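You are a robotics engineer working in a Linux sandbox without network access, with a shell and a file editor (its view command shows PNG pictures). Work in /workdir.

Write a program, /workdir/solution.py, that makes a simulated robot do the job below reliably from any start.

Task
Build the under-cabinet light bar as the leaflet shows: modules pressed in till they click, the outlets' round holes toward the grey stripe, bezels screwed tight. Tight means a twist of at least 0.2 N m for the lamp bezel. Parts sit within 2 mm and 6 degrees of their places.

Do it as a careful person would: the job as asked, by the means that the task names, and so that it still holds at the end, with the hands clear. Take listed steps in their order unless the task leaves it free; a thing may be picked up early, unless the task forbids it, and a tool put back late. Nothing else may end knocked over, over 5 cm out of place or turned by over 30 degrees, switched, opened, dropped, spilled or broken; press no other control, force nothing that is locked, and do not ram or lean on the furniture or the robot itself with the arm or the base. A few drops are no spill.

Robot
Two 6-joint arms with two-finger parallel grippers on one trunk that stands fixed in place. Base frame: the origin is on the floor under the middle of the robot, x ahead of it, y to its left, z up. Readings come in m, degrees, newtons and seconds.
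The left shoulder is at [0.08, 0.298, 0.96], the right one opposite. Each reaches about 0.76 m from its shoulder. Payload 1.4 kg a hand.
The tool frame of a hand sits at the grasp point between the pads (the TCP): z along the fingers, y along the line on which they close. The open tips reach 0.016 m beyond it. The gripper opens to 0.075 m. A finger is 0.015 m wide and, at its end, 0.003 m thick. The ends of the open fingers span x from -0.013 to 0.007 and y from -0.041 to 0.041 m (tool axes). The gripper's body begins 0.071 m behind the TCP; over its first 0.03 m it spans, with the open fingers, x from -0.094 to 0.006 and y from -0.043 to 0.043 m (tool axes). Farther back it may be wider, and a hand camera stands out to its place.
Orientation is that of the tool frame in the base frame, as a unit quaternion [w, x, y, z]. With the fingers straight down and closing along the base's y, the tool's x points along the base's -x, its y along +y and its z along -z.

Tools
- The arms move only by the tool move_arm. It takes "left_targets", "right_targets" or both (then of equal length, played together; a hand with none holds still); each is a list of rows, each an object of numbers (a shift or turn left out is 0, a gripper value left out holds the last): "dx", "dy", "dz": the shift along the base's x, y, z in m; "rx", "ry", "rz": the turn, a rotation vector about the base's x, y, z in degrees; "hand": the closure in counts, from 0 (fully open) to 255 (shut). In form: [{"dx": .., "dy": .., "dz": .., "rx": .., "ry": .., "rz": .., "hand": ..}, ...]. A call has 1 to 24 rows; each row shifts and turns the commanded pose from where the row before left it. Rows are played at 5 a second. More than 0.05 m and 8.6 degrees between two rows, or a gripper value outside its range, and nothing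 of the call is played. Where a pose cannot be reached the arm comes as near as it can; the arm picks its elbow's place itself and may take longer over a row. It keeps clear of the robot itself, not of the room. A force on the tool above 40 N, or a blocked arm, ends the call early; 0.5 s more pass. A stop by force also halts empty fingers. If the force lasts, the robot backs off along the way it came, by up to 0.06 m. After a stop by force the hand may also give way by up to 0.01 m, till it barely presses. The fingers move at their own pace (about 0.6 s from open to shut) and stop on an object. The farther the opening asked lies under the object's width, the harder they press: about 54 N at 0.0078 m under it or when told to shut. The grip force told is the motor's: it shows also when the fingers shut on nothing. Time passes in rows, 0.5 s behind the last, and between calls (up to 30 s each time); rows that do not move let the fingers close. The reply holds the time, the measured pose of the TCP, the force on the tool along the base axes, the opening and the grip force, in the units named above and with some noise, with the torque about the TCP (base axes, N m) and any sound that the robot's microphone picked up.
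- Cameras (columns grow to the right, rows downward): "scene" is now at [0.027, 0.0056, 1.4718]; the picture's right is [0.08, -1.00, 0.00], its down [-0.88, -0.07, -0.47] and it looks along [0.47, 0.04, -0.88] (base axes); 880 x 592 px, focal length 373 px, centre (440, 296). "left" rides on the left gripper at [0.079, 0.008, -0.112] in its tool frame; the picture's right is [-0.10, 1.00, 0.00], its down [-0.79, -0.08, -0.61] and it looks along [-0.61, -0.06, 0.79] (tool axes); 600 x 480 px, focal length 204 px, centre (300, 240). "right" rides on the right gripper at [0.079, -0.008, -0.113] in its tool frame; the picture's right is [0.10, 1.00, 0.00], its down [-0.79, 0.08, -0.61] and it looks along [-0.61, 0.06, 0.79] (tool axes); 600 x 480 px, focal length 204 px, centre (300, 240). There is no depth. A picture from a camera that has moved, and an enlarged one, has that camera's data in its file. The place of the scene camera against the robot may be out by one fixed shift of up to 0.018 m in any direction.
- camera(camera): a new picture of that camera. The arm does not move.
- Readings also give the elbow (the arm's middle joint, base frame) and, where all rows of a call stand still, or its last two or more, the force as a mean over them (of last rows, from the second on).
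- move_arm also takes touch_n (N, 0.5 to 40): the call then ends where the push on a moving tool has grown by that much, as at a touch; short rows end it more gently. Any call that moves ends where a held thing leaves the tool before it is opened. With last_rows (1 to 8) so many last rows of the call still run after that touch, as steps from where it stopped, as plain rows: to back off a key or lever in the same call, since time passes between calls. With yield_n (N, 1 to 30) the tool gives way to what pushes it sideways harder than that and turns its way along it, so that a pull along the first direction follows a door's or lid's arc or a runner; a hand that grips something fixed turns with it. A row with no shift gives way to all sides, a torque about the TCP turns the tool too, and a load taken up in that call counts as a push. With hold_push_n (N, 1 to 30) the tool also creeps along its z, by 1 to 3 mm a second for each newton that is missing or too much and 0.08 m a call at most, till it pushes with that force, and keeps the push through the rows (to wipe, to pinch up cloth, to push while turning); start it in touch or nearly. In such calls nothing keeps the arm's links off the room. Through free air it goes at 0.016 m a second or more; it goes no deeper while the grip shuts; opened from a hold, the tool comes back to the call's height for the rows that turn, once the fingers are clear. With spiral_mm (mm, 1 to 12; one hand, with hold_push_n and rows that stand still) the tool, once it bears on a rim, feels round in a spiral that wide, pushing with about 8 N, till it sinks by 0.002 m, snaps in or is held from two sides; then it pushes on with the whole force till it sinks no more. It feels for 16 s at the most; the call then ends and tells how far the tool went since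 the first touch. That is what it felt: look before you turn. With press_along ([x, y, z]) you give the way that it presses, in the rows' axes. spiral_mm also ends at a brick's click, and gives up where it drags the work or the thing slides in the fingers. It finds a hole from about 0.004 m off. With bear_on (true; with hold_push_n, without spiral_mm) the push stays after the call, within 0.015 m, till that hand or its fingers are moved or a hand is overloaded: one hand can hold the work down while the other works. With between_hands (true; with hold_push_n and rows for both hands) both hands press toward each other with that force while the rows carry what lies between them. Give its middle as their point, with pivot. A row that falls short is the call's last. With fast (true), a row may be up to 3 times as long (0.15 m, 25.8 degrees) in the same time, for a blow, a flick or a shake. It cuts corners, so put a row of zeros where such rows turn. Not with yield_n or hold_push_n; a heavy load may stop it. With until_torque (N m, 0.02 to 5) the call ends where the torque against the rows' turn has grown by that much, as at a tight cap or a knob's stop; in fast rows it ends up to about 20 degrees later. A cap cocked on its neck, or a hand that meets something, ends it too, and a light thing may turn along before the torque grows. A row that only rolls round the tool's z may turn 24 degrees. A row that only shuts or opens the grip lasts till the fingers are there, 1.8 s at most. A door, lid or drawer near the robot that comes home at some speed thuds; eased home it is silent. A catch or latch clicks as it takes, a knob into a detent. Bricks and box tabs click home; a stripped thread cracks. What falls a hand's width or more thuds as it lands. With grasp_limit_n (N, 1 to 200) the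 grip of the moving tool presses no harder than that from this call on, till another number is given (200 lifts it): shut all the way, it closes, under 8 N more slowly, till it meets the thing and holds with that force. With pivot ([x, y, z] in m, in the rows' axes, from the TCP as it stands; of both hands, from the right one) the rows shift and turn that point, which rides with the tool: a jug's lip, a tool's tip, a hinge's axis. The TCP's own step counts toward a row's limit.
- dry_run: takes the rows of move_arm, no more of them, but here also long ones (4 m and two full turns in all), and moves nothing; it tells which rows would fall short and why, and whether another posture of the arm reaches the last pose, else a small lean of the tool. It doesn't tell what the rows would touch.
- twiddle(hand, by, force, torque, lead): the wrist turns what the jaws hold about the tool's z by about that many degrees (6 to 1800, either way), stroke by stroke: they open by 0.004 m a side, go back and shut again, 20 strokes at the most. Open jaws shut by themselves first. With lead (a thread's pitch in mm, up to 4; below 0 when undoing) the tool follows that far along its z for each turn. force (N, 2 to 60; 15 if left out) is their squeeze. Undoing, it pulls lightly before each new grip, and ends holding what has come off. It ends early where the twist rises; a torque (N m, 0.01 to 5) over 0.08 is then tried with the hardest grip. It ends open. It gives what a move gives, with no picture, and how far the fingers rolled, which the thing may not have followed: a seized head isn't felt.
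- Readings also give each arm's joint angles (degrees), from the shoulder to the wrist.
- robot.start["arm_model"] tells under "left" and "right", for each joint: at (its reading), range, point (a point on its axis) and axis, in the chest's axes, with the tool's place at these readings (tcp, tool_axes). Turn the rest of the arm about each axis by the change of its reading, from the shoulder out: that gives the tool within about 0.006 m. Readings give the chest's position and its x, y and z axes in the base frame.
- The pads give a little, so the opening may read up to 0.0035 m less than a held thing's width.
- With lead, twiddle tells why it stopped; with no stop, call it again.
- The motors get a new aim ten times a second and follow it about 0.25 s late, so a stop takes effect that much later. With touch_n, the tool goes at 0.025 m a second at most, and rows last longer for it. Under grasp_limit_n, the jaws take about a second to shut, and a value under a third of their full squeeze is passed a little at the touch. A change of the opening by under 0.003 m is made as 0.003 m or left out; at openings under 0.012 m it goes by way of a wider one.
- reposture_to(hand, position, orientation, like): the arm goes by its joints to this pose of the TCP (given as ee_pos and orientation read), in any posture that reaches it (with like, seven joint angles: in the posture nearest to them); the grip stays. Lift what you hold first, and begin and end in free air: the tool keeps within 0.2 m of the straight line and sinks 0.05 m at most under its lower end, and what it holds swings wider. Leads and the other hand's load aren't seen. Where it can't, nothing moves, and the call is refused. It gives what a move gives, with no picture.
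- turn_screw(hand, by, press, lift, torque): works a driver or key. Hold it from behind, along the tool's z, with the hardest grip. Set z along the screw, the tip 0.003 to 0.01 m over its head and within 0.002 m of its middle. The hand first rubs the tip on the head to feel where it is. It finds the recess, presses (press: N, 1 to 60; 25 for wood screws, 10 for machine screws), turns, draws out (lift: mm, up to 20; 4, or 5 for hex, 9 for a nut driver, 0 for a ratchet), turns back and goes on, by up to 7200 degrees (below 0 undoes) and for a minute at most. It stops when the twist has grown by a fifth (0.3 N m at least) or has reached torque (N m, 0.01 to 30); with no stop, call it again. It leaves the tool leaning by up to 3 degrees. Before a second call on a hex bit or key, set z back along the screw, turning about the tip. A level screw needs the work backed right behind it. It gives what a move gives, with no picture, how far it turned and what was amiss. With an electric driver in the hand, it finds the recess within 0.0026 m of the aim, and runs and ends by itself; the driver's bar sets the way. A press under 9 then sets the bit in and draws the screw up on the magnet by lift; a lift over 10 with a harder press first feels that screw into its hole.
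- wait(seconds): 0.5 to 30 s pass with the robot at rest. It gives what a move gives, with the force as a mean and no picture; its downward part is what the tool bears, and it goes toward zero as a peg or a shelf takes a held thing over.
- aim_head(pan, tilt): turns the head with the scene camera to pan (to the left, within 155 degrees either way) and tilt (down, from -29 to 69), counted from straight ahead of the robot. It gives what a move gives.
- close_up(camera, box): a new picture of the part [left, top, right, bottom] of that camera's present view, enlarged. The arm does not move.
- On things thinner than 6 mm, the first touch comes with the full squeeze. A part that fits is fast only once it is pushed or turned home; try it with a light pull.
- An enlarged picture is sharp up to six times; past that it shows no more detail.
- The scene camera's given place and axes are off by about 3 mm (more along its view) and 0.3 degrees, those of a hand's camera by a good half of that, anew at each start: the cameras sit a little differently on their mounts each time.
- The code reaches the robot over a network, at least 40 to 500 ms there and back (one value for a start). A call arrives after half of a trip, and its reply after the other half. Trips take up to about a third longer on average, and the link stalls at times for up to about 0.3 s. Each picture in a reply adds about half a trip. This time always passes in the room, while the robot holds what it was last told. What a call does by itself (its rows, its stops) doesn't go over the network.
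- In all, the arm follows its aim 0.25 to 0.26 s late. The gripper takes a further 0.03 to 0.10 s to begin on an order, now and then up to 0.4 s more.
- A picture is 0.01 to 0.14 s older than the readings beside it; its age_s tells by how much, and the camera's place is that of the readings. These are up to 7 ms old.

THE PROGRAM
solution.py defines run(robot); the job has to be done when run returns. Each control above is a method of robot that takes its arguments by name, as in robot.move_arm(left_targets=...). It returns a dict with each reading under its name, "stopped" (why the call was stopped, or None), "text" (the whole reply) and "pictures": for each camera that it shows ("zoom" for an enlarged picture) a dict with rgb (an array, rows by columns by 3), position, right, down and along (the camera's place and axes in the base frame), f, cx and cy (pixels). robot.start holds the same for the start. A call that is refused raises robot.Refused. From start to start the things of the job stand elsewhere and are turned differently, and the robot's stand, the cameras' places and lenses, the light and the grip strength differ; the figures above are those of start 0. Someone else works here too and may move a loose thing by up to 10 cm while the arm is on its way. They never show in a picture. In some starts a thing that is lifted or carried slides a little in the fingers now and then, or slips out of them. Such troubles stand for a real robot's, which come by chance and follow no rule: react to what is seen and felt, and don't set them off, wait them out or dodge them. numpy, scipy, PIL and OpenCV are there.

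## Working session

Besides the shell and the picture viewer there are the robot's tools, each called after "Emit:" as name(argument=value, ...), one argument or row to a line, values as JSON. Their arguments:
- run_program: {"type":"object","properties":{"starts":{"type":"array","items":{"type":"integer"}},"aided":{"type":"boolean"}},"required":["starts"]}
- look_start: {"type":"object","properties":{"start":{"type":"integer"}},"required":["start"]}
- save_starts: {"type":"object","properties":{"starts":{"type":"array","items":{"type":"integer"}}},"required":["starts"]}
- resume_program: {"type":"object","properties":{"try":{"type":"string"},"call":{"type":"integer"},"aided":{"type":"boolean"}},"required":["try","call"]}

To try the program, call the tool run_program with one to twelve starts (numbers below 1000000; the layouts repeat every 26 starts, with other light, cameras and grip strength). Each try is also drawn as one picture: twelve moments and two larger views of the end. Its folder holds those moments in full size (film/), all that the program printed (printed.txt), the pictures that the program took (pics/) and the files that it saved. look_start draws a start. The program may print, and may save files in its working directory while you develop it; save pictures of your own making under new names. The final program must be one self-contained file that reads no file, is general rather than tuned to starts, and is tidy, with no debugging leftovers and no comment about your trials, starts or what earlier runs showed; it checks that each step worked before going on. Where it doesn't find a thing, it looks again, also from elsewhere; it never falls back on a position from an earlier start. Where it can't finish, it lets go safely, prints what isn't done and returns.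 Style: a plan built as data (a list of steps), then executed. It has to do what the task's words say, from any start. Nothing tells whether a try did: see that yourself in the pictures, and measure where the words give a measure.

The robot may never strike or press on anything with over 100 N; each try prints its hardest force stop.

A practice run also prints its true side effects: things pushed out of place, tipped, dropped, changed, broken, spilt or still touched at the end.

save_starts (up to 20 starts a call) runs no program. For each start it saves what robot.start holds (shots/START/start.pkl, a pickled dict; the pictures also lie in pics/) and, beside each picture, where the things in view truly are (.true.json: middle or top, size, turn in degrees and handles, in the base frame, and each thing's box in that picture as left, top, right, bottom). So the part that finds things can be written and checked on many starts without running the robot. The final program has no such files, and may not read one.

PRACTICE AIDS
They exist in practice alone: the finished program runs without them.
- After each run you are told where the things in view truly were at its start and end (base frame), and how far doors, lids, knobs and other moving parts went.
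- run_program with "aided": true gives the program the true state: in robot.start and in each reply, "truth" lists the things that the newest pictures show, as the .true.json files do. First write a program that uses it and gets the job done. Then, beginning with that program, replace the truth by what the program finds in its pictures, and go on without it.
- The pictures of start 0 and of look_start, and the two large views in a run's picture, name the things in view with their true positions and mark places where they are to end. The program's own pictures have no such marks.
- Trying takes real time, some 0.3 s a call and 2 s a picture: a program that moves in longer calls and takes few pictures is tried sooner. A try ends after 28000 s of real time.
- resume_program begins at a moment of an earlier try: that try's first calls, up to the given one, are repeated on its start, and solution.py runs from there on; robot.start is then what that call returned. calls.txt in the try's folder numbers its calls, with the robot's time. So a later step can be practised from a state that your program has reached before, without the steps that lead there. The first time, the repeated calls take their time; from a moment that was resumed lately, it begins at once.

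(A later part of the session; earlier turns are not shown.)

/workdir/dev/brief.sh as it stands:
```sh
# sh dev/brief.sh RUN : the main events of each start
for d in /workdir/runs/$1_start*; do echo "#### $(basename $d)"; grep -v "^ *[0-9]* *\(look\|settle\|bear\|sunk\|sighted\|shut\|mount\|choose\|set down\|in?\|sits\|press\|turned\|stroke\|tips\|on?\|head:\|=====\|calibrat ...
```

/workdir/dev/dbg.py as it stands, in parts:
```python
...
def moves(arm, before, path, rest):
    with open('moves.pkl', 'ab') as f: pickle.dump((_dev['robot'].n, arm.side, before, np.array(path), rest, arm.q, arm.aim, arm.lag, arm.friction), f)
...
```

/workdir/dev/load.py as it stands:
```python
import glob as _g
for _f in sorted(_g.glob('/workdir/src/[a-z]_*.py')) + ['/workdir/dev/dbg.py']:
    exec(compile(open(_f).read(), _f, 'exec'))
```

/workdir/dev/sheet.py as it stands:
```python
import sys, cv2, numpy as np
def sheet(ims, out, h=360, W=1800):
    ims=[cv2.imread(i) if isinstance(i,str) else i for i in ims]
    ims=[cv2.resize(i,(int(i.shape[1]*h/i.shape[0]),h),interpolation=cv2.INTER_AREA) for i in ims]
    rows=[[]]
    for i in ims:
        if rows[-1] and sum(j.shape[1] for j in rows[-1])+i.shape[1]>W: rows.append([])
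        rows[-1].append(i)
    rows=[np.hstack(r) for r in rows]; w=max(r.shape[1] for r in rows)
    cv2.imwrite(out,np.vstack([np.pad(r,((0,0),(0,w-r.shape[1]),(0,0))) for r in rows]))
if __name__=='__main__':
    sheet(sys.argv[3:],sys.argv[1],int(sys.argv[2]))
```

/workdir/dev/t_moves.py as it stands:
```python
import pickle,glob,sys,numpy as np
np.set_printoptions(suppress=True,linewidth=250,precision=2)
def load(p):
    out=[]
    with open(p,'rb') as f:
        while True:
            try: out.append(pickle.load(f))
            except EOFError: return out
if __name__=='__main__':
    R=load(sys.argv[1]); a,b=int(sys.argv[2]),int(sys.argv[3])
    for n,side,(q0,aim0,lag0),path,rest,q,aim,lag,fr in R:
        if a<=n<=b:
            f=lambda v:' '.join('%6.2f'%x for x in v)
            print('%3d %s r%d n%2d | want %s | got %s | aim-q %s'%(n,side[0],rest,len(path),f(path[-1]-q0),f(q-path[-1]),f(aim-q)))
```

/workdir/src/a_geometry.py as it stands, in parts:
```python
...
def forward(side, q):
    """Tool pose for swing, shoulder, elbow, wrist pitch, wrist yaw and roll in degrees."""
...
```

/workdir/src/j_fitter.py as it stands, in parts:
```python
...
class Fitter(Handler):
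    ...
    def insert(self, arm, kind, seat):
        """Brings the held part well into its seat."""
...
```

Emit:
run_program(
  starts=[0,2,3,7],
)

```text
start 0: the program ran to its end; ended at 1142 s after 763 calls; force stops 0; side effects: none; picture: runs/030_start0/film.png
truly, at the start (base frame, m): reflector middle [0.64, 0.439, 0.746], turned 83.0 degrees; frosted lens middle [0.233, -0.004, 0.746], turned -53.0 degrees; reflector middle [0.545, 0.397, 0.746], turned 177.0 degrees; frosted lens middle [0.401, 0.008, 0.746], turned 61.0 degrees; reflector middle [0.423, -0.074, 0.746], turned 30.0 degrees; frosted lens middle [0.473, -0.243, 0.746], turned -138.0 degrees; end cover middle [0.666, -0.216, 0.755], turned 18.0 degrees; end cover middle [0.319, 0.384, 0.755], turned -103.0 degrees; lamp module middle [0.428, 0.439, 0.75], turned 69.0 degrees; lamp bezel middle [0.645, 0.313, 0.759], turned -62.0 degrees; lamp module middle [0.445, 0.112, 0.75], turned 93.0 degrees; lamp bezel middle [0.359, 0.244, 0.759], turned 144.0 degrees; lamp module middle [0.641, 0.231, 0.75], turned 41.0 degrees; lamp bezel middle [0.645, 0.058, 0.759], turned -21.0 degrees; outlet module middle [0.569, -0.187, 0.756], turned -15.0 degrees; outlet module middle [0.433, -0.147, 0.756], turned -127.0 degrees
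truly, at the end (base frame, m): reflector middle [0.526, 0.12, 0.795], turned 51.0 degrees; frosted lens middle [0.233, -0.004, 0.746], turned -53.0 degrees; frosted lens middle [0.338, 0.071, 0.746], turned 62.0 degrees; reflector middle [0.526, -0.052, 0.794], turned 30.0 degrees; frosted lens middle [0.473, -0.243, 0.746], turned -138.0 degrees; end cover middle [0.525, -0.103, 0.758], turned -90.0 degrees; lamp bezel middle [0.645, 0.313, 0.759], turned -62.0 degrees; lamp module middle [0.525, -0.052, 0.783], turned 72.0 degrees; lamp bezel middle [0.359, 0.244, 0.759], turned 144.0 degrees; lamp module middle [0.525, 0.12, 0.784], turned 30.0 degrees; lamp bezel middle [0.645, 0.058, 0.759], turned -21.0 degrees; outlet module middle [0.525, 0.182, 0.768], turned -90.0 degrees; outlet module middle [0.526, 0.23, 0.768], turned -90.0 degrees; light bar housing middle [0.525, 0.12, 0.761], turned -90.0 degrees

start 2: the program ran to its end; ended at 1668 s after 985 calls; force stops 0; side effects: none; picture: runs/030_start2/film.png
truly, at the start (base frame, m): reflector middle [0.409, 0.112, 0.746], turned 146.0 degrees; frosted lens middle [0.334, 0.121, 0.746], turned 175.0 degrees; reflector middle [0.348, 0.378, 0.746], turned -11.0 degrees; frosted lens middle [0.689, -0.333, 0.746], turned -129.0 degrees; reflector middle [0.635, -0.1, 0.746], turned -156.0 degrees; frosted lens middle [0.526, -0.29, 0.746], turned 104.0 degrees; end cover middle [0.352, -0.298, 0.755], turned 178.0 degrees; end cover middle [0.609, 0.316, 0.755], turned -180.0 degrees; lamp module middle [0.296, 0.295, 0.75], turned -118.0 degrees; lamp bezel middle [0.64, 0.16, 0.759], turned 173.0 degrees; lamp module middle [0.439, 0.259, 0.75], turned -12.0 degrees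; lamp bezel middle [0.302, 0.031, 0.759], turned 91.0 degrees; lamp module middle [0.478, 0.332, 0.75], turned 26.0 degrees; lamp bezel middle [0.629, 0.018, 0.759], turned -9.0 degrees; outlet module middle [0.411, -0.03, 0.756], turned -103.0 degrees; outlet module middle [0.636, -0.192, 0.756], turned 151.0 degrees
truly, at the end (base frame, m): reflector middle [0.524, 0.022, 0.794], turned 150.0 degrees; frosted lens middle [0.524, 0.194, 0.802], turned -163.0 degrees; frosted lens middle [0.524, -0.15, 0.802], turned -88.0 degrees; reflector middle [0.524, -0.15, 0.794], turned 178.0 degrees; frosted lens middle [0.375, 0.081, 0.746], turned -125.0 degrees; end cover middle [0.524, -0.201, 0.758], turned -90.0 degrees; end cover middle [0.524, 0.246, 0.758], turned 90.0 degrees; lamp module middle [0.523, -0.149, 0.783], turned -171.0 degrees; lamp bezel middle [0.524, 0.023, 0.793], turned -177.0 degrees; lamp bezel middle [0.524, 0.195, 0.793], turned 139.0 degrees; lamp bezel middle [0.523, -0.149, 0.793], turned -5.0 degrees; outlet module middle [0.524, 0.133, 0.768], turned -90.0 degrees; outlet module middle [0.524, 0.085, 0.768], turned -90.0 degrees; charger module middle [0.523, -0.039, 0.768], turned -90.0 degrees; switch module middle [0.523, -0.087, 0.768], turned 90.0 degrees; yellow border tile middle [0.437, 0.517, 0.745], turned -1.0 degrees

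start 3: the program ran to its end; ended at 1431 s after 938 calls; force stops 0; side effects: lb lens0 is still touched; picture: runs/030_start3/film.png
truly, at the start (base frame, m): reflector middle [0.326, 0.199, 0.746], turned -28.0 degrees; frosted lens middle [0.515, -0.163, 0.746], turned -66.0 degrees; reflector middle [0.281, -0.154, 0.746], turned 102.0 degrees; frosted lens middle [0.418, -0.102, 0.746], turned -95.0 degrees; reflector middle [0.288, -0.066, 0.746], turned 165.0 degrees; frosted lens middle [0.384, -0.006, 0.746], turned -54.0 degrees; end cover middle [0.674, -0.1, 0.755], turned -44.0 degrees; end cover middle [0.427, 0.155, 0.755], turned -34.0 degrees; lamp module middle [0.357, 0.448, 0.75], turned 51.0 degrees; lamp bezel middle [0.637, 0.429, 0.759], turned 12.0 degrees; lamp module middle [0.548, 0.448, 0.75], turned -91.0 degrees; lamp bezel middle [0.394, 0.348, 0.759], turned 88.0 degrees; lamp module middle [0.406, 0.263, 0.75], turned -116.0 degrees; lamp bezel middle [0.335, 0.091, 0.759], turned -28.0 degrees; outlet module middle [0.458, -0.239, 0.756], turned -113.0 degrees; outlet module middle [0.623, 0.207, 0.756], turned 171.0 degrees
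truly, at the end (base frame, m): reflector middle [0.526, 0.292, 0.794], turned -7.0 degrees; frosted lens middle [0.512, -0.056, 0.824], turned -54.0 degrees; reflector middle [0.525, -0.052, 0.794], turned 81.0 degrees; frosted lens middle [0.527, 0.12, 0.802], turned -66.0 degrees; reflector middle [0.526, 0.12, 0.794], turned -154.0 degrees; frosted lens middle [0.526, 0.292, 0.802], turned -15.0 degrees; end cover middle [0.526, -0.103, 0.758], turned -90.0 degrees; end cover middle [0.526, 0.344, 0.758], turned 90.0 degrees; lamp module middle [0.526, 0.12, 0.783], turned 1.0 degrees; lamp bezel middle [0.637, 0.429, 0.759], turned 12.0 degrees; lamp module middle [0.526, 0.292, 0.783], turned -111.0 degrees; lamp bezel middle [0.394, 0.348, 0.759], turned 88.0 degrees; lamp module middle [0.526, -0.052, 0.783], turned -145.0 degrees; lamp bezel middle [0.335, 0.091, 0.759], turned -28.0 degrees; outlet module middle [0.526, 0.182, 0.768], turned -90.0 degrees; outlet module middle [0.526, 0.23, 0.768], turned -90.0 degrees

start 7: the program ran to its end; ended at 1668 s after 1193 calls; force stops 0; side effects: lb lens2 is still touched; picture: runs/030_start7/film.png
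truly, at the start (base frame, m): reflector middle [0.476, 0.081, 0.746], turned 25.0 degrees; frosted lens middle [0.349, -0.135, 0.746], turned 8.0 degrees; reflector middle [0.425, -0.113, 0.746], turned 3.0 degrees; frosted lens middle [0.497, -0.157, 0.746], turned 99.0 degrees; reflector middle [0.428, 0.189, 0.746], turned 104.0 degrees; frosted lens middle [0.362, -0.262, 0.746], turned 127.0 degrees; end cover middle [0.452, -0.385, 0.755], turned 106.0 degrees; end cover middle [0.704, 0.297, 0.755], turned -39.0 degrees; lamp module middle [0.324, 0.057, 0.75], turned -15.0 degrees; lamp bezel middle [0.329, 0.22, 0.759], turned 154.0 degrees; lamp module middle [0.365, -0.021, 0.75], turned -160.0 degrees; lamp bezel middle [0.701, 0.186, 0.759], turned -90.0 degrees; lamp module middle [0.542, 0.246, 0.75], turned 14.0 degrees; lamp bezel middle [0.686, -0.021, 0.759], turned 90.0 degrees; outlet module middle [0.464, -0.043, 0.756], turned -128.0 degrees; outlet module middle [0.694, -0.31, 0.756], turned -16.0 degrees
truly, at the end (base frame, m): reflector middle [0.576, -0.029, 0.794], turned 15.0 degrees; frosted lens middle [0.578, 0.143, 0.802], turned 36.0 degrees; reflector middle [0.577, -0.201, 0.795], turned -14.0 degrees; frosted lens middle [0.576, -0.029, 0.802], turned 110.0 degrees; reflector middle [0.577, 0.143, 0.794], turned 117.0 degrees; frosted lens middle [0.589, -0.195, 0.838], turned 133.0 degrees; end cover middle [0.575, -0.252, 0.758], turned -90.0 degrees; end cover middle [0.576, 0.194, 0.758], turned 90.0 degrees; lamp module middle [0.576, -0.029, 0.783], turned -27.0 degrees; lamp bezel middle [0.329, 0.22, 0.759], turned 154.0 degrees; lamp module middle [0.576, -0.201, 0.784], turned 172.0 degrees; lamp bezel middle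 [0.701, 0.186, 0.759], turned -90.0 degrees; lamp module middle [0.577, 0.143, 0.783], turned 5.0 degrees; lamp bezel middle [0.686, -0.021, 0.759], turned 90.0 degrees; outlet module middle [0.577, 0.081, 0.768], turned -91.0 degrees; outlet module middle [0.576, 0.033, 0.768], turned -91.0 degrees
```

```bash
cd /workdir; sh dev/brief.sh 030
```

```text
#### 030_start0
  29 survey 18 cover(665,-218) cover(321,382) outlet(567,-188) outlet(432,-147)? usb(301,-3) switch(650,-33) lamp(446,110) lamp(642,229) lamp(430,437)
left lens: the lens isn't where it was
 594 survey 6 lens(233,-3) lens(340,39) lens(471,-242) bezel(645,56) bezel(359,243) bezel(646,311)
left lens: the lens isn't between the fingers
 612 survey 6 lens(233,-3) lens(340,38) lens(471,-243) bezel(644,56) bezel(358,243) bezel(646,310)
left lens: the housing isn't where it was
 644 survey 6 lens(233,-3) lens(340,72) lens(471,-243) bezel(644,55) bezel(358,243) bezel(646,310)
left lens: the housing isn't where it was
 677 survey 6 lens(232,-3) lens(340,72) lens(470,-244) bezel(644,55) bezel(359,243) bezel(646,309)
left lens: the housing isn't where it was
 708 survey 6 lens(232,-3) lens(339,72) lens(470,-244) bezel(644,55) bezel(359,243) bezel(646,309)
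left lens: the housing isn't where it was
 739 survey 6 lens(232,-3) lens(338,70) lens(470,-244) bezel(644,55) bezel(359,243) bezel(646,309)
left lens: the lens isn't between the fingers
 756 survey 6 lens(232,-4) lens(338,70) lens(470,-244) bezel(644,55) bezel(358,242) bezel(646,309)
left lens: the lens isn't between the fingers
Traceback (most recent call last):
<run_path>.Trouble: it failed again and again

0:34@29 1:138@97 2:231@156 3:294@201 4:404@276 5:448@310 6:507@351 7:560@390 8:609@430 9:670@473 10:721@507 11:768@542 12:816@577 end:1141@763 
#### 030_start2
  29 survey 18 cover(352,-301) cover(615,311) outlet(414,-33) outlet(637,-196) usb(730,-268) switch(396,-207) lamp(484,328) lamp(443,255) lamp(301,293
left end cover: it isn't clear which way the cover faces
  51 survey 18 cover(618,311) cover(354,-300) outlet(416,-33) outlet(639,-196) usb(731,-269) switch(397,-207) lamp(446,255) lamp(304,293) lamp(487,328
 766   ** stopped in row 13 (left hand): the torque grew by the amount asked; the commanded pose is now the measured one
 772   ** stopped in row 4 (left hand): the torque grew by the amount asked; the commanded pose is now the measured one
 869   ** stopped in row 13 (left hand): the torque grew by the amount asked; the commanded pose is now the measured one
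 875   ** stopped in row 4 (left hand): the torque grew by the amount asked; the commanded pose is now the measured one
 971   ** stopped in row 13 (right hand): the torque grew by the amount asked; the commanded pose is now the measured one
 977   ** stopped in row 4 (right hand): the torque grew by the amount asked; the commanded pose is now the measured one
 985 FINISHED
0:37@29 1:187@122 2:235@156 3:292@195 4:385@254 5:480@313 6:523@346 7:573@381 8:620@417 9:686@457 10:734@490 11:776@521 12:838@559 13:914@608 14:966@641 15:1021@678 16:1235@777 17:1444@880 18:1660@982 
#### 030_start3
  29 survey 18 cover(669,-101) cover(424,154) outlet(620,205) outlet(453,-238) usb(745,-148) switch(593,-206) lamp(404,263) lamp(548,447) lamp(357,447
right reflector: the reflector isn't where it was
 620 survey 7 reflector(277,-154) lens(381,-6) lens(415,-103) lens(511,-165) bezel(637,425) bezel(331,89) bezel(392,346)
right lens: the housing isn't where it was
 752 survey 4 lens(314,-81) bezel(331,89) bezel(638,425) bezel(392,345)
right lens: the lens isn't between the fingers
 769 survey 4 lens(313,-81) bezel(331,89) bezel(638,425) bezel(392,346)
right lens: the housing isn't where it was
 801 survey 4 lens(377,-109) bezel(331,88) bezel(638,425) bezel(392,345)
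right lens: the housing isn't where it was
 832 survey 4 lens(314,-80) bezel(331,88) bezel(638,424) bezel(392,345)
right lens: the housing isn't where it was
 863 survey 4 lens(313,-81) bezel(330,89) bezel(638,424) bezel(392,345)
right lens: the housing isn't where it was
 894 survey 4 lens(373,-111) bezel(330,88) bezel(638,424) bezel(392,345)
right lens: the housing isn't where it was
 925 survey 4 lens(377,-109) bezel(330,88) bezel(638,424) bezel(392,344)
right lens: the housing isn't where it was
Traceback (most recent call last):
<run_path>.Trouble: it failed again and again

0:36@29 1:183@132 2:278@207 3:370@266 4:454@321 5:552@382 6:609@421 7:661@458 8:709@494 9:759@532 10:805@566 11:856@603 12:934@653 13:988@686 14:1037@719 end:1430@938 
#### 030_start7
  29 survey 18 cover(465,-380) cover(710,303) outlet(707,-302) outlet(476,-37) usb(696,-89) switch(512,-297) lamp(376,-16) lamp(334,61) lamp(549,250) 
 302   ** right hand out of reach, approached as far as the arm can: row 2 (row 2: the arm is stretched; short by 0.012 m and 1.0 degrees)
USB module: the right arm didn't get where it was sent
USB module: the right arm didn't get where it was sent
 317 survey 14 usb(696,-89) switch(513,-297) lamp(376,-16) lamp(334,61) lamp(549,252) reflector(436,-107) reflector(435,193) reflector(484,86) lens(37
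USB module: the fingers didn't get hold of the usb
 341 survey 14 usb(707,-104) switch(516,-296) lamp(336,61) lamp(550,253) lamp(378,-15) reflector(438,-106) reflector(437,195) reflector(487,87) lens(3
left lens: the lens doesn't go into its seat
 842 survey 6 lens(351,64) lens(377,-258) lens(511,-150) bezel(698,-11) bezel(338,223) bezel(710,194)
middle lens: the housing isn't where it was
 909 survey 5 lens(354,-59) lens(378,-258) bezel(698,-11) bezel(337,223) bezel(709,195)
middle lens: the housing isn't where it was
 943 survey 5 lens(352,-62) lens(377,-258) bezel(698,-11) bezel(337,223) bezel(709,195)
right lens: the housing isn't where it was
1027 survey 4 lens(355,-61) bezel(698,-11) bezel(337,223) bezel(709,195)
right lens: the housing isn't where it was
1046   ** stopped in row 15 (right hand): the arm was blocked; the commanded pose is now the measured one
right lens: the right arm was stopped: stopped in row 15 (right hand): the arm was blocked; the commanded pose is now the measured one
1063 survey 4 lens(348,-62) bezel(698,-11) bezel(337,223) bezel(709,195)
right lens: the housing isn't where it was
1096 survey 4 lens(351,-61) bezel(698,-11) bezel(337,223) bezel(709,195)
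right lens: the housing isn't where it was
1128 survey 4 lens(351,-61) bezel(698,-10) bezel(337,224) bezel(709,195)
right lens: the housing isn't where it was
1161 survey 4 lens(353,-60) bezel(698,-11) bezel(337,224) bezel(709,195)
right lens: the lens isn't between the fingers
1178 survey 4 lens(353,-60) bezel(698,-11) bezel(337,225) bezel(709,195)
right lens: the housing isn't where it was
Traceback (most recent call last):
<run_path>.Trouble: it failed again and again

0:32@29 1:152@106 2:242@175 3:314@232 4:406@294 5:567@404 6:608@440 7:659@480 8:709@519 9:771@575 10:812@609 11:859@643 12:900@677 13:1162@874 14:1344@992 end:1668@1193 
```

```bash
cd /workdir; awk '$1>=577 && $1<=645' runs/030_start0/out.txt | cut -c1-150 | grep -v "settle\|survey"; for s in 0 2 3 7; do grep -o "bar 0\.[0-9]*" runs/030_start$s/out.txt | cut -c7- | tr '\n' ' '; echo; done
```

```text
 577   look 0.85 [ 0.2 -0.5  0.2  0.1 -0.2  0. ] bar 0.74 [524.8 118.4  -0.3]
 577   sits [ 0.2 -0.5  0.2  0.1 -0.2 -0. ]
 577 CKPT 12 t=816
 577 ===== left lens
 577 choose lens [402.4   6.4   0. ] left [  0.  54. 320.  12.   0.]
 583   look 0.11 [-0. -0. -0.  0.  0.  0.] bar 0.70 [524.1 119.3  -0.1]
 594 head: bar 0.78 [525.6 119.3  -0.5] (np.float64(0.5248624948800025), np.float64(0.1114597173343475), np.float64(-1.0))
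 594 choose lens [340.7  39.8   0. ] left [  0.  54. 320.  12.   0.]
 598   look 0.90 [-0.2 -0.9  0.1  0.   0.   0. ] bar 0.61 [524.4 118.   -0.1]
 598   sighted lens [-0.2 -0.9  0.1  0.   0.   0. ] facing 1.00
 601   look 0.18 [-0.2 -0.9  0.1  0.   0.   0. ]
 612 head: bar 0.78 [525.6 118.9  -0.5] (np.float64(0.5249009595591209), np.float64(0.11011735368691426), np.float64(-1.0))
 612 choose lens [340.8  38.8   0. ] left [  0.  54. 320.  12.   0.]
 616   look 0.88 [-0.2  0.8  0.   0.   0.   0. ] bar 0.63 [525.2 118.8  -0.5]
 616   sighted lens [-0.2  0.8  0.   0.   0.   0. ] facing 1.00
 619   look 0.90 [-0.2  0.5  0.1  0.   0.   0. ]
 620   shut 37.2
 622   look 0.89 [ 0.1 -0.3  0.2 -0.5  0.6 -0. ]
 622   mount cost 1.5 held [ 0.4 -0.2  1.2 -0.8 -0.2 -0.1]
 626   look 0.84 [ 0.2 -0.2  0.1 -0.2  0.2 -0. ] bar 0.57 [525.  118.5  -0.4]
 630   look 0.90 [ 0.2 -0.3  0.1 -0.5  0.5 -0. ]
 634   set down [0.  1.9 1.7 0.3 0.2 0.1]
 644 head: bar 0.78 [525.7 118.6  -0.5] (np.float64(0.5249323753392613), np.float64(0.1101352470812133), np.float64(-1.0))
 644 choose lens [340.4  72.6   0. ] left [  0.  54. 320.  12.   0.]
97 64 88 84 82 84 83 86 00 86 94 96 92 87 76 90 89 91 84 89 77 91 85 86 79 85 83 87 73 86 74 82 73 70 79 79 79 70 76 76 79 75 81 83 61 66 70 68 64 71 74 73 74 76 73 74 70 78 61 78 63 57 78 67 59 78 71 59 78 66 59 78 70 78 66 
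95 00 82 00 83 95 00 89 85 82 84 83 86 00 92 92 91 94 79 86 90 79 88 81 83 83 00 89 84 83 84 75 81 75 81 68 77 76 77 70 75 76 78 75 68 66 69 69 71 72 73 66 67 70 69 68 63 65 65 71 65 66 66 69 68 54 77 75 73 00 62 63 66 75 66 74 61 65 63 79 77 79 75 73 79 
94 93 92 91 95 87 84 86 82 87 79 87 89 84 89 83 82 93 96 65 87 89 89 86 70 91 88 89 52 92 84 86 85 82 83 75 81 74 80 77 79 79 78 81 81 75 77 84 87 63 66 69 70 80 74 77 75 78 76 77 71 72 76 73 64 60 64 71 72 70 70 66 29 75 69 76 66 34 74 73 49 75 52 31 74 71 42 74 69 30 74 70 26 
98 00 97 96 89 84 87 80 00 92 92 93 95 91 92 87 90 87 90 79 92 84 82 88 84 91 87 91 95 77 85 83 85 72 82 78 79 75 79 83 83 79 80 80 75 70 78 75 76 73 74 81 75 80 78 71 73 73 74 61 68 72 68 78 70 70 69 70 72 71 69 73 73 69 72 72 70 72 72 71 73 71 76 76 69 68 74 68 17 76 64 17 76 64 73 73 72 72 74 64 24 75 78 18 75 78 16 75 79 14 75 77 15 76 77 75 79 17 
```

View /workdir/runs/030_start0/fits/0626_look.jpg

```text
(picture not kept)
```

```bash
cd /workdir; grep "bar 0.[123]" runs/030_start7/out.txt runs/030_start3/out.txt | cut -c1-110 | sed -n '1,3p;9,11p'; grep -B3 "isn't between" runs/030_start[37]/out.txt | grep look | cut -c1-100; f() { ls runs/030_start$1/fits/$2_look.jpg; }; python dev/sheet.py /tmp/s.png 360 $(grep "bar 0.1" runs/030_start7/out.txt | awk '{printf "runs/030_start7/fits/%04d_look.jpg\n",$1}' | sed -n '1p;4p') $(grep "bar 0.[23]" runs/030_start3/out.txt | awk '{printf "runs/030_start3/fits/%04d_look.jpg\n",$1}' | sed -n '1p;2p') runs/030_start0/fits/0601_look.jpg runs/030_start0/fits/0583_look.jpg
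```

```text
runs/030_start7/out.txt: 890   look 0.75 [-0.1 -0.1  0.1  0.5 -1.   0. ] bar 0.17 [588.2 -20.4   0.5]
runs/030_start7/out.txt: 924   look 0.75 [-0.4 -0.4  0.9  1.1 -1.  -0. ] bar 0.17 [587.3 -18.1   0.3]
runs/030_start7/out.txt:1008   look 0.85 [ 0.1  0.  -0.3  0.2 -0.2 -0. ] bar 0.24 [589.  -18.2   1.3]
runs/030_start3/out.txt: 734   look 0.87 [ 0.5 -0.1 -0.4  0.1 -0.6 -0. ] bar 0.29 [524.1 116.9  -0.6]
runs/030_start3/out.txt: 783   look 0.86 [ 0.3  0.2 -0.3  0.9  0.1  0. ] bar 0.34 [522.2 118.9  -0.9]
runs/030_start3/out.txt: 845   look 0.68 [ 0.4  0.1 -0.4  0.5  0.4 -0. ] bar 0.31 [523.1 116.5  -0.6]
runs/030_start3/out.txt- 758   look 0.33 [-1.2  1.   0.   0.   0.   0. ]
runs/030_start7/out.txt-1167   look 0.22 [-0.3  1.3  0.   0.   0.   0. ]
```

View /tmp/s.png

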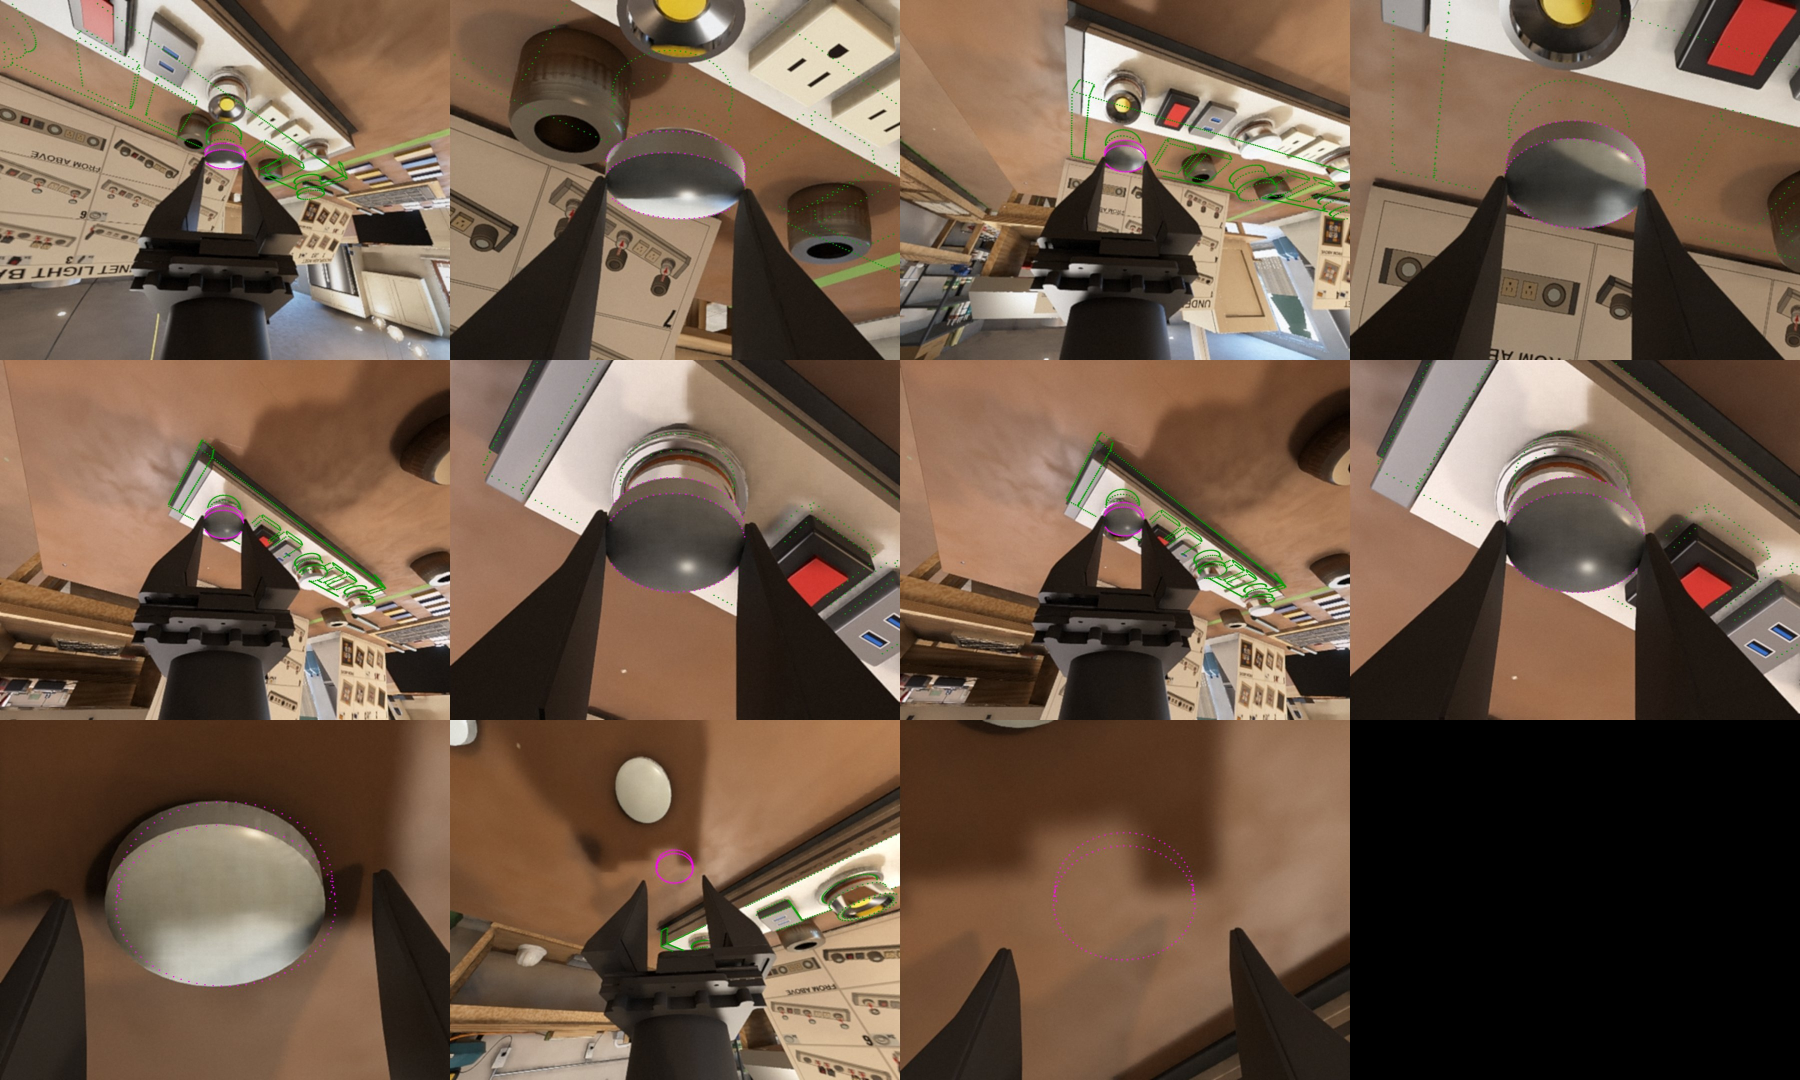

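```bash
cd /workdir; awk '$1>=870 && $1<=895' runs/030_start7/out.txt | cut -c1-150 | grep -v "survey"; python - <<'EOF'
import sys; sys.path.insert(0,'dev')
from t_moves import *
exec(open('/workdir/dev/load.py').read())
for s,a,b in ((7,884,892),(7,1003,1010),(3,728,736)):
  for n,side,(q0,aim0,lag0),path,rest,q,aim,lag,fr in load('runs/030_start%d/moves.pkl'%s):
    if a<=n<=b: print(s,n,side,len(path),rest,'goal',path[-1],'q',q, forward(side,q)[:3,3]*1000, fr)
EOF
grep -n "^88[5-9] \|^89[01] " runs/030_start7/calls.txt
```

```text
 874   look 0.73 [ 1.1 -0.3 -0.  -0.2 -0.1  0. ] bar 0.74 [588.3 -22.    0.7]
 874   sits [ 1.1 -0.3 -0.  -0.2 -0.1 -0. ]
 874 CKPT 13 t=1162
 874 ===== middle lens
 874 choose lens [ 511.5 -150.1    0. ] right [ 1.4 54.  20.  33.   0. ]
 879   look 0.79 [-0.5  0.4  0.   0.   0.   0. ] bar 0.68 [588.6 -20.7   0.5]
 879   sighted lens [-0.5  0.4  0.   0.   0.   0. ] facing 1.00
 879   settle [ 0.  -1.7  7.3]
 880   settle [ 2.7 -0.8  3.7]
 882   look 0.74 [-1.   0.8  0.1  0.   0.   0. ]
 882   settle [ 1.1 -2.3  2.3]
 883   settle [ 0.3 -2.4  0.5]
 884   shut 36.8
 886   look 0.80 [-0.1  0.   0.   0.5 -0.9 -0. ]
 886   mount cost 1.2 held [-0.8  0.1  0.3  0.3  0.9  0.1]
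 890   look 0.75 [-0.1 -0.1  0.1  0.5 -1.   0. ] bar 0.17 [588.2 -20.4   0.5]
 895   look 0.76 [ 0.6  0.2  0.4  2.8 -6.9  0. ]
7 885 right 3 2 goal [18.2 36.8 92.1 20.9  0.7 -2. ] q [18.2 36.7 91.3 21.5  0.7 -2.1] [ 499.1 -159.5  787.3] [0.3 1.3 0.9 1.  0.5 0.5]
7 887 right 3 1 goal [18.2 32.2 89.  28.1  0.7 -2.1] q [18.1 32.3 88.8 27.8  0.6 -2.2] [ 501.4 -159.4  824.3] [0.3 1.3 0.9 0.9 0.5 0.5]
7 888 right 8 3 goal [27.9 71.6 11.  75.2  0.2 -2.7] q [27.9 72.4 10.4 76.   0.2 -2.8] [562.6 -36.7 831. ] [0.3 1.3 0.9 0.9 0.5 0.5]
7 892 right 1 1 goal [28.  71.5 11.  76.3  0.3 -2.7] q [27.9 70.9 14.3 75.   0.2 -2.8] [556.7 -39.7 826.6] [0.3 1.3 0.9 0.9 0.5 0.5]
7 1003 right 3 2 goal [  7.3  17.9 119.2  25.5   0.9  -2.2] q [  7.4  18.1 119.2  25.9   0.9  -2.1] [ 358.3 -265.7  782.6] [0.3 1.  0.5 1.  0.5 0.5]
7 1005 right 2 1 goal [  7.4  14.  117.4  31.8   0.9  -2.1] q [  7.3  13.4 118.   31.6   0.9  -1.8] [ 356.8 -265.9  807.4] [0.3 1.1 0.5 0.9 0.5 0.5]
7 1006 right 14 3 goal [11.5 70.9 11.  88.   2.   0.5] q [11.4 71.1 10.8 88.4  1.8  0.7] [ 567.5 -202.8  836.8] [0.3 1.1 0.5 0.9 0.5 0.5]
7 1010 right 1 1 goal [11.5 70.7 11.  89.1  1.9  0.7] q [11.5 73.9  0.  94.   2.   0.8] [ 573.6 -200.7  858.7] [0.3 1.  0.5 0.9 0.5 0.5]
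3 729 right 3 2 goal [16.8 48.1 66.8 48.1 -1.1 -5.6] q [16.7 48.7 66.6 48.3 -1.1 -5.6] [ 513.  -165.2  784. ] [0.3 1.2 0.9 0.6 0.4 0.5]
3 731 right 4 1 goal [16.7 44.4 62.6 56.5 -1.1 -5.6] q [16.7 44.7 62.7 56.1 -1.1 -5.6] [ 513.  -165.2  829.4] [0.3 1.3 0.9 0.6 0.4 0.5]
3 732 right 5 3 goal [28.3 70.8 11.  88.2 -0.9 -3.4] q [28.3 71.  10.8 88.5 -0.6 -3.4] [514.9 -55.8 837.2] [0.3 1.3 0.9 0.6 0.4 0.5]
3 736 right 12 2 goal [ 41.8  22.3 106.7  34.6  -0.3  -0.6] q [ 41.   21.6 107.4  34.1  -0.2  -0.9] [317.  -76.5 804. ] [0.3 1.3 0.9 0.6 0.4 0.5]
885:885 1182.9 s move_arm
886:886 1183.0 s close_up
887:887 1184.5 s move_arm
888:888 1187.3 s move_arm
889:889 1187.3 s camera
890:890 1187.4 s close_up
891:891 1192.7 s wait
```

```bash
cd /workdir && wc -l src/* && ls dev runs | head -100 && cat solution.py
```

```text
  160 src/a_geometry.py
  240 src/b_shapes.py
  101 src/c_vision.py
  196 src/d_tracker.py
  215 src/e_arm.py
  227 src/f_survey.py
  227 src/g_planner.py
  144 src/h_bench.py
  184 src/i_handler.py
  284 src/j_fitter.py
   99 src/k_main.py
 2077 total
dev:
__pycache__
brief.sh
build.py
calib.py
dbg.py
exp.py
fit0.py
layouts.pkl
lib.py
load.py
rooms.pkl
sheet.py
show.sh
sub.py
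t_count.py
t_moves.py
t_plan.py
t_refit.py
t_rooms.py
t_survey.py

runs:
002_start0
003_start3
004_start0
005_start0
005_start1
005_start10
005_start11
005_start2
005_start3
005_start4
005_start5
005_start6
005_start7
005_start8
005_start9
006_start0
007_start0
007_start11
007_start8
008_start0
009_start0
009_start1
009_start2
010_start0
011_start0
012_start0
013_start0
014_start0
015_start0
016_start0
017_start0
018_start0
019_start0
020_start0
021_start0
022_start0
023_start0
024_start0
025_start0
026_start0
026_start1
026_start2
026_start7
027_start0
028_start0
028_start1
028_start2
028_start7
029_start7
030_start0
030_start2
030_start3
030_start7
exec(open('/workdir/dev/load.py').read())
def run(robot): full(robot)
```

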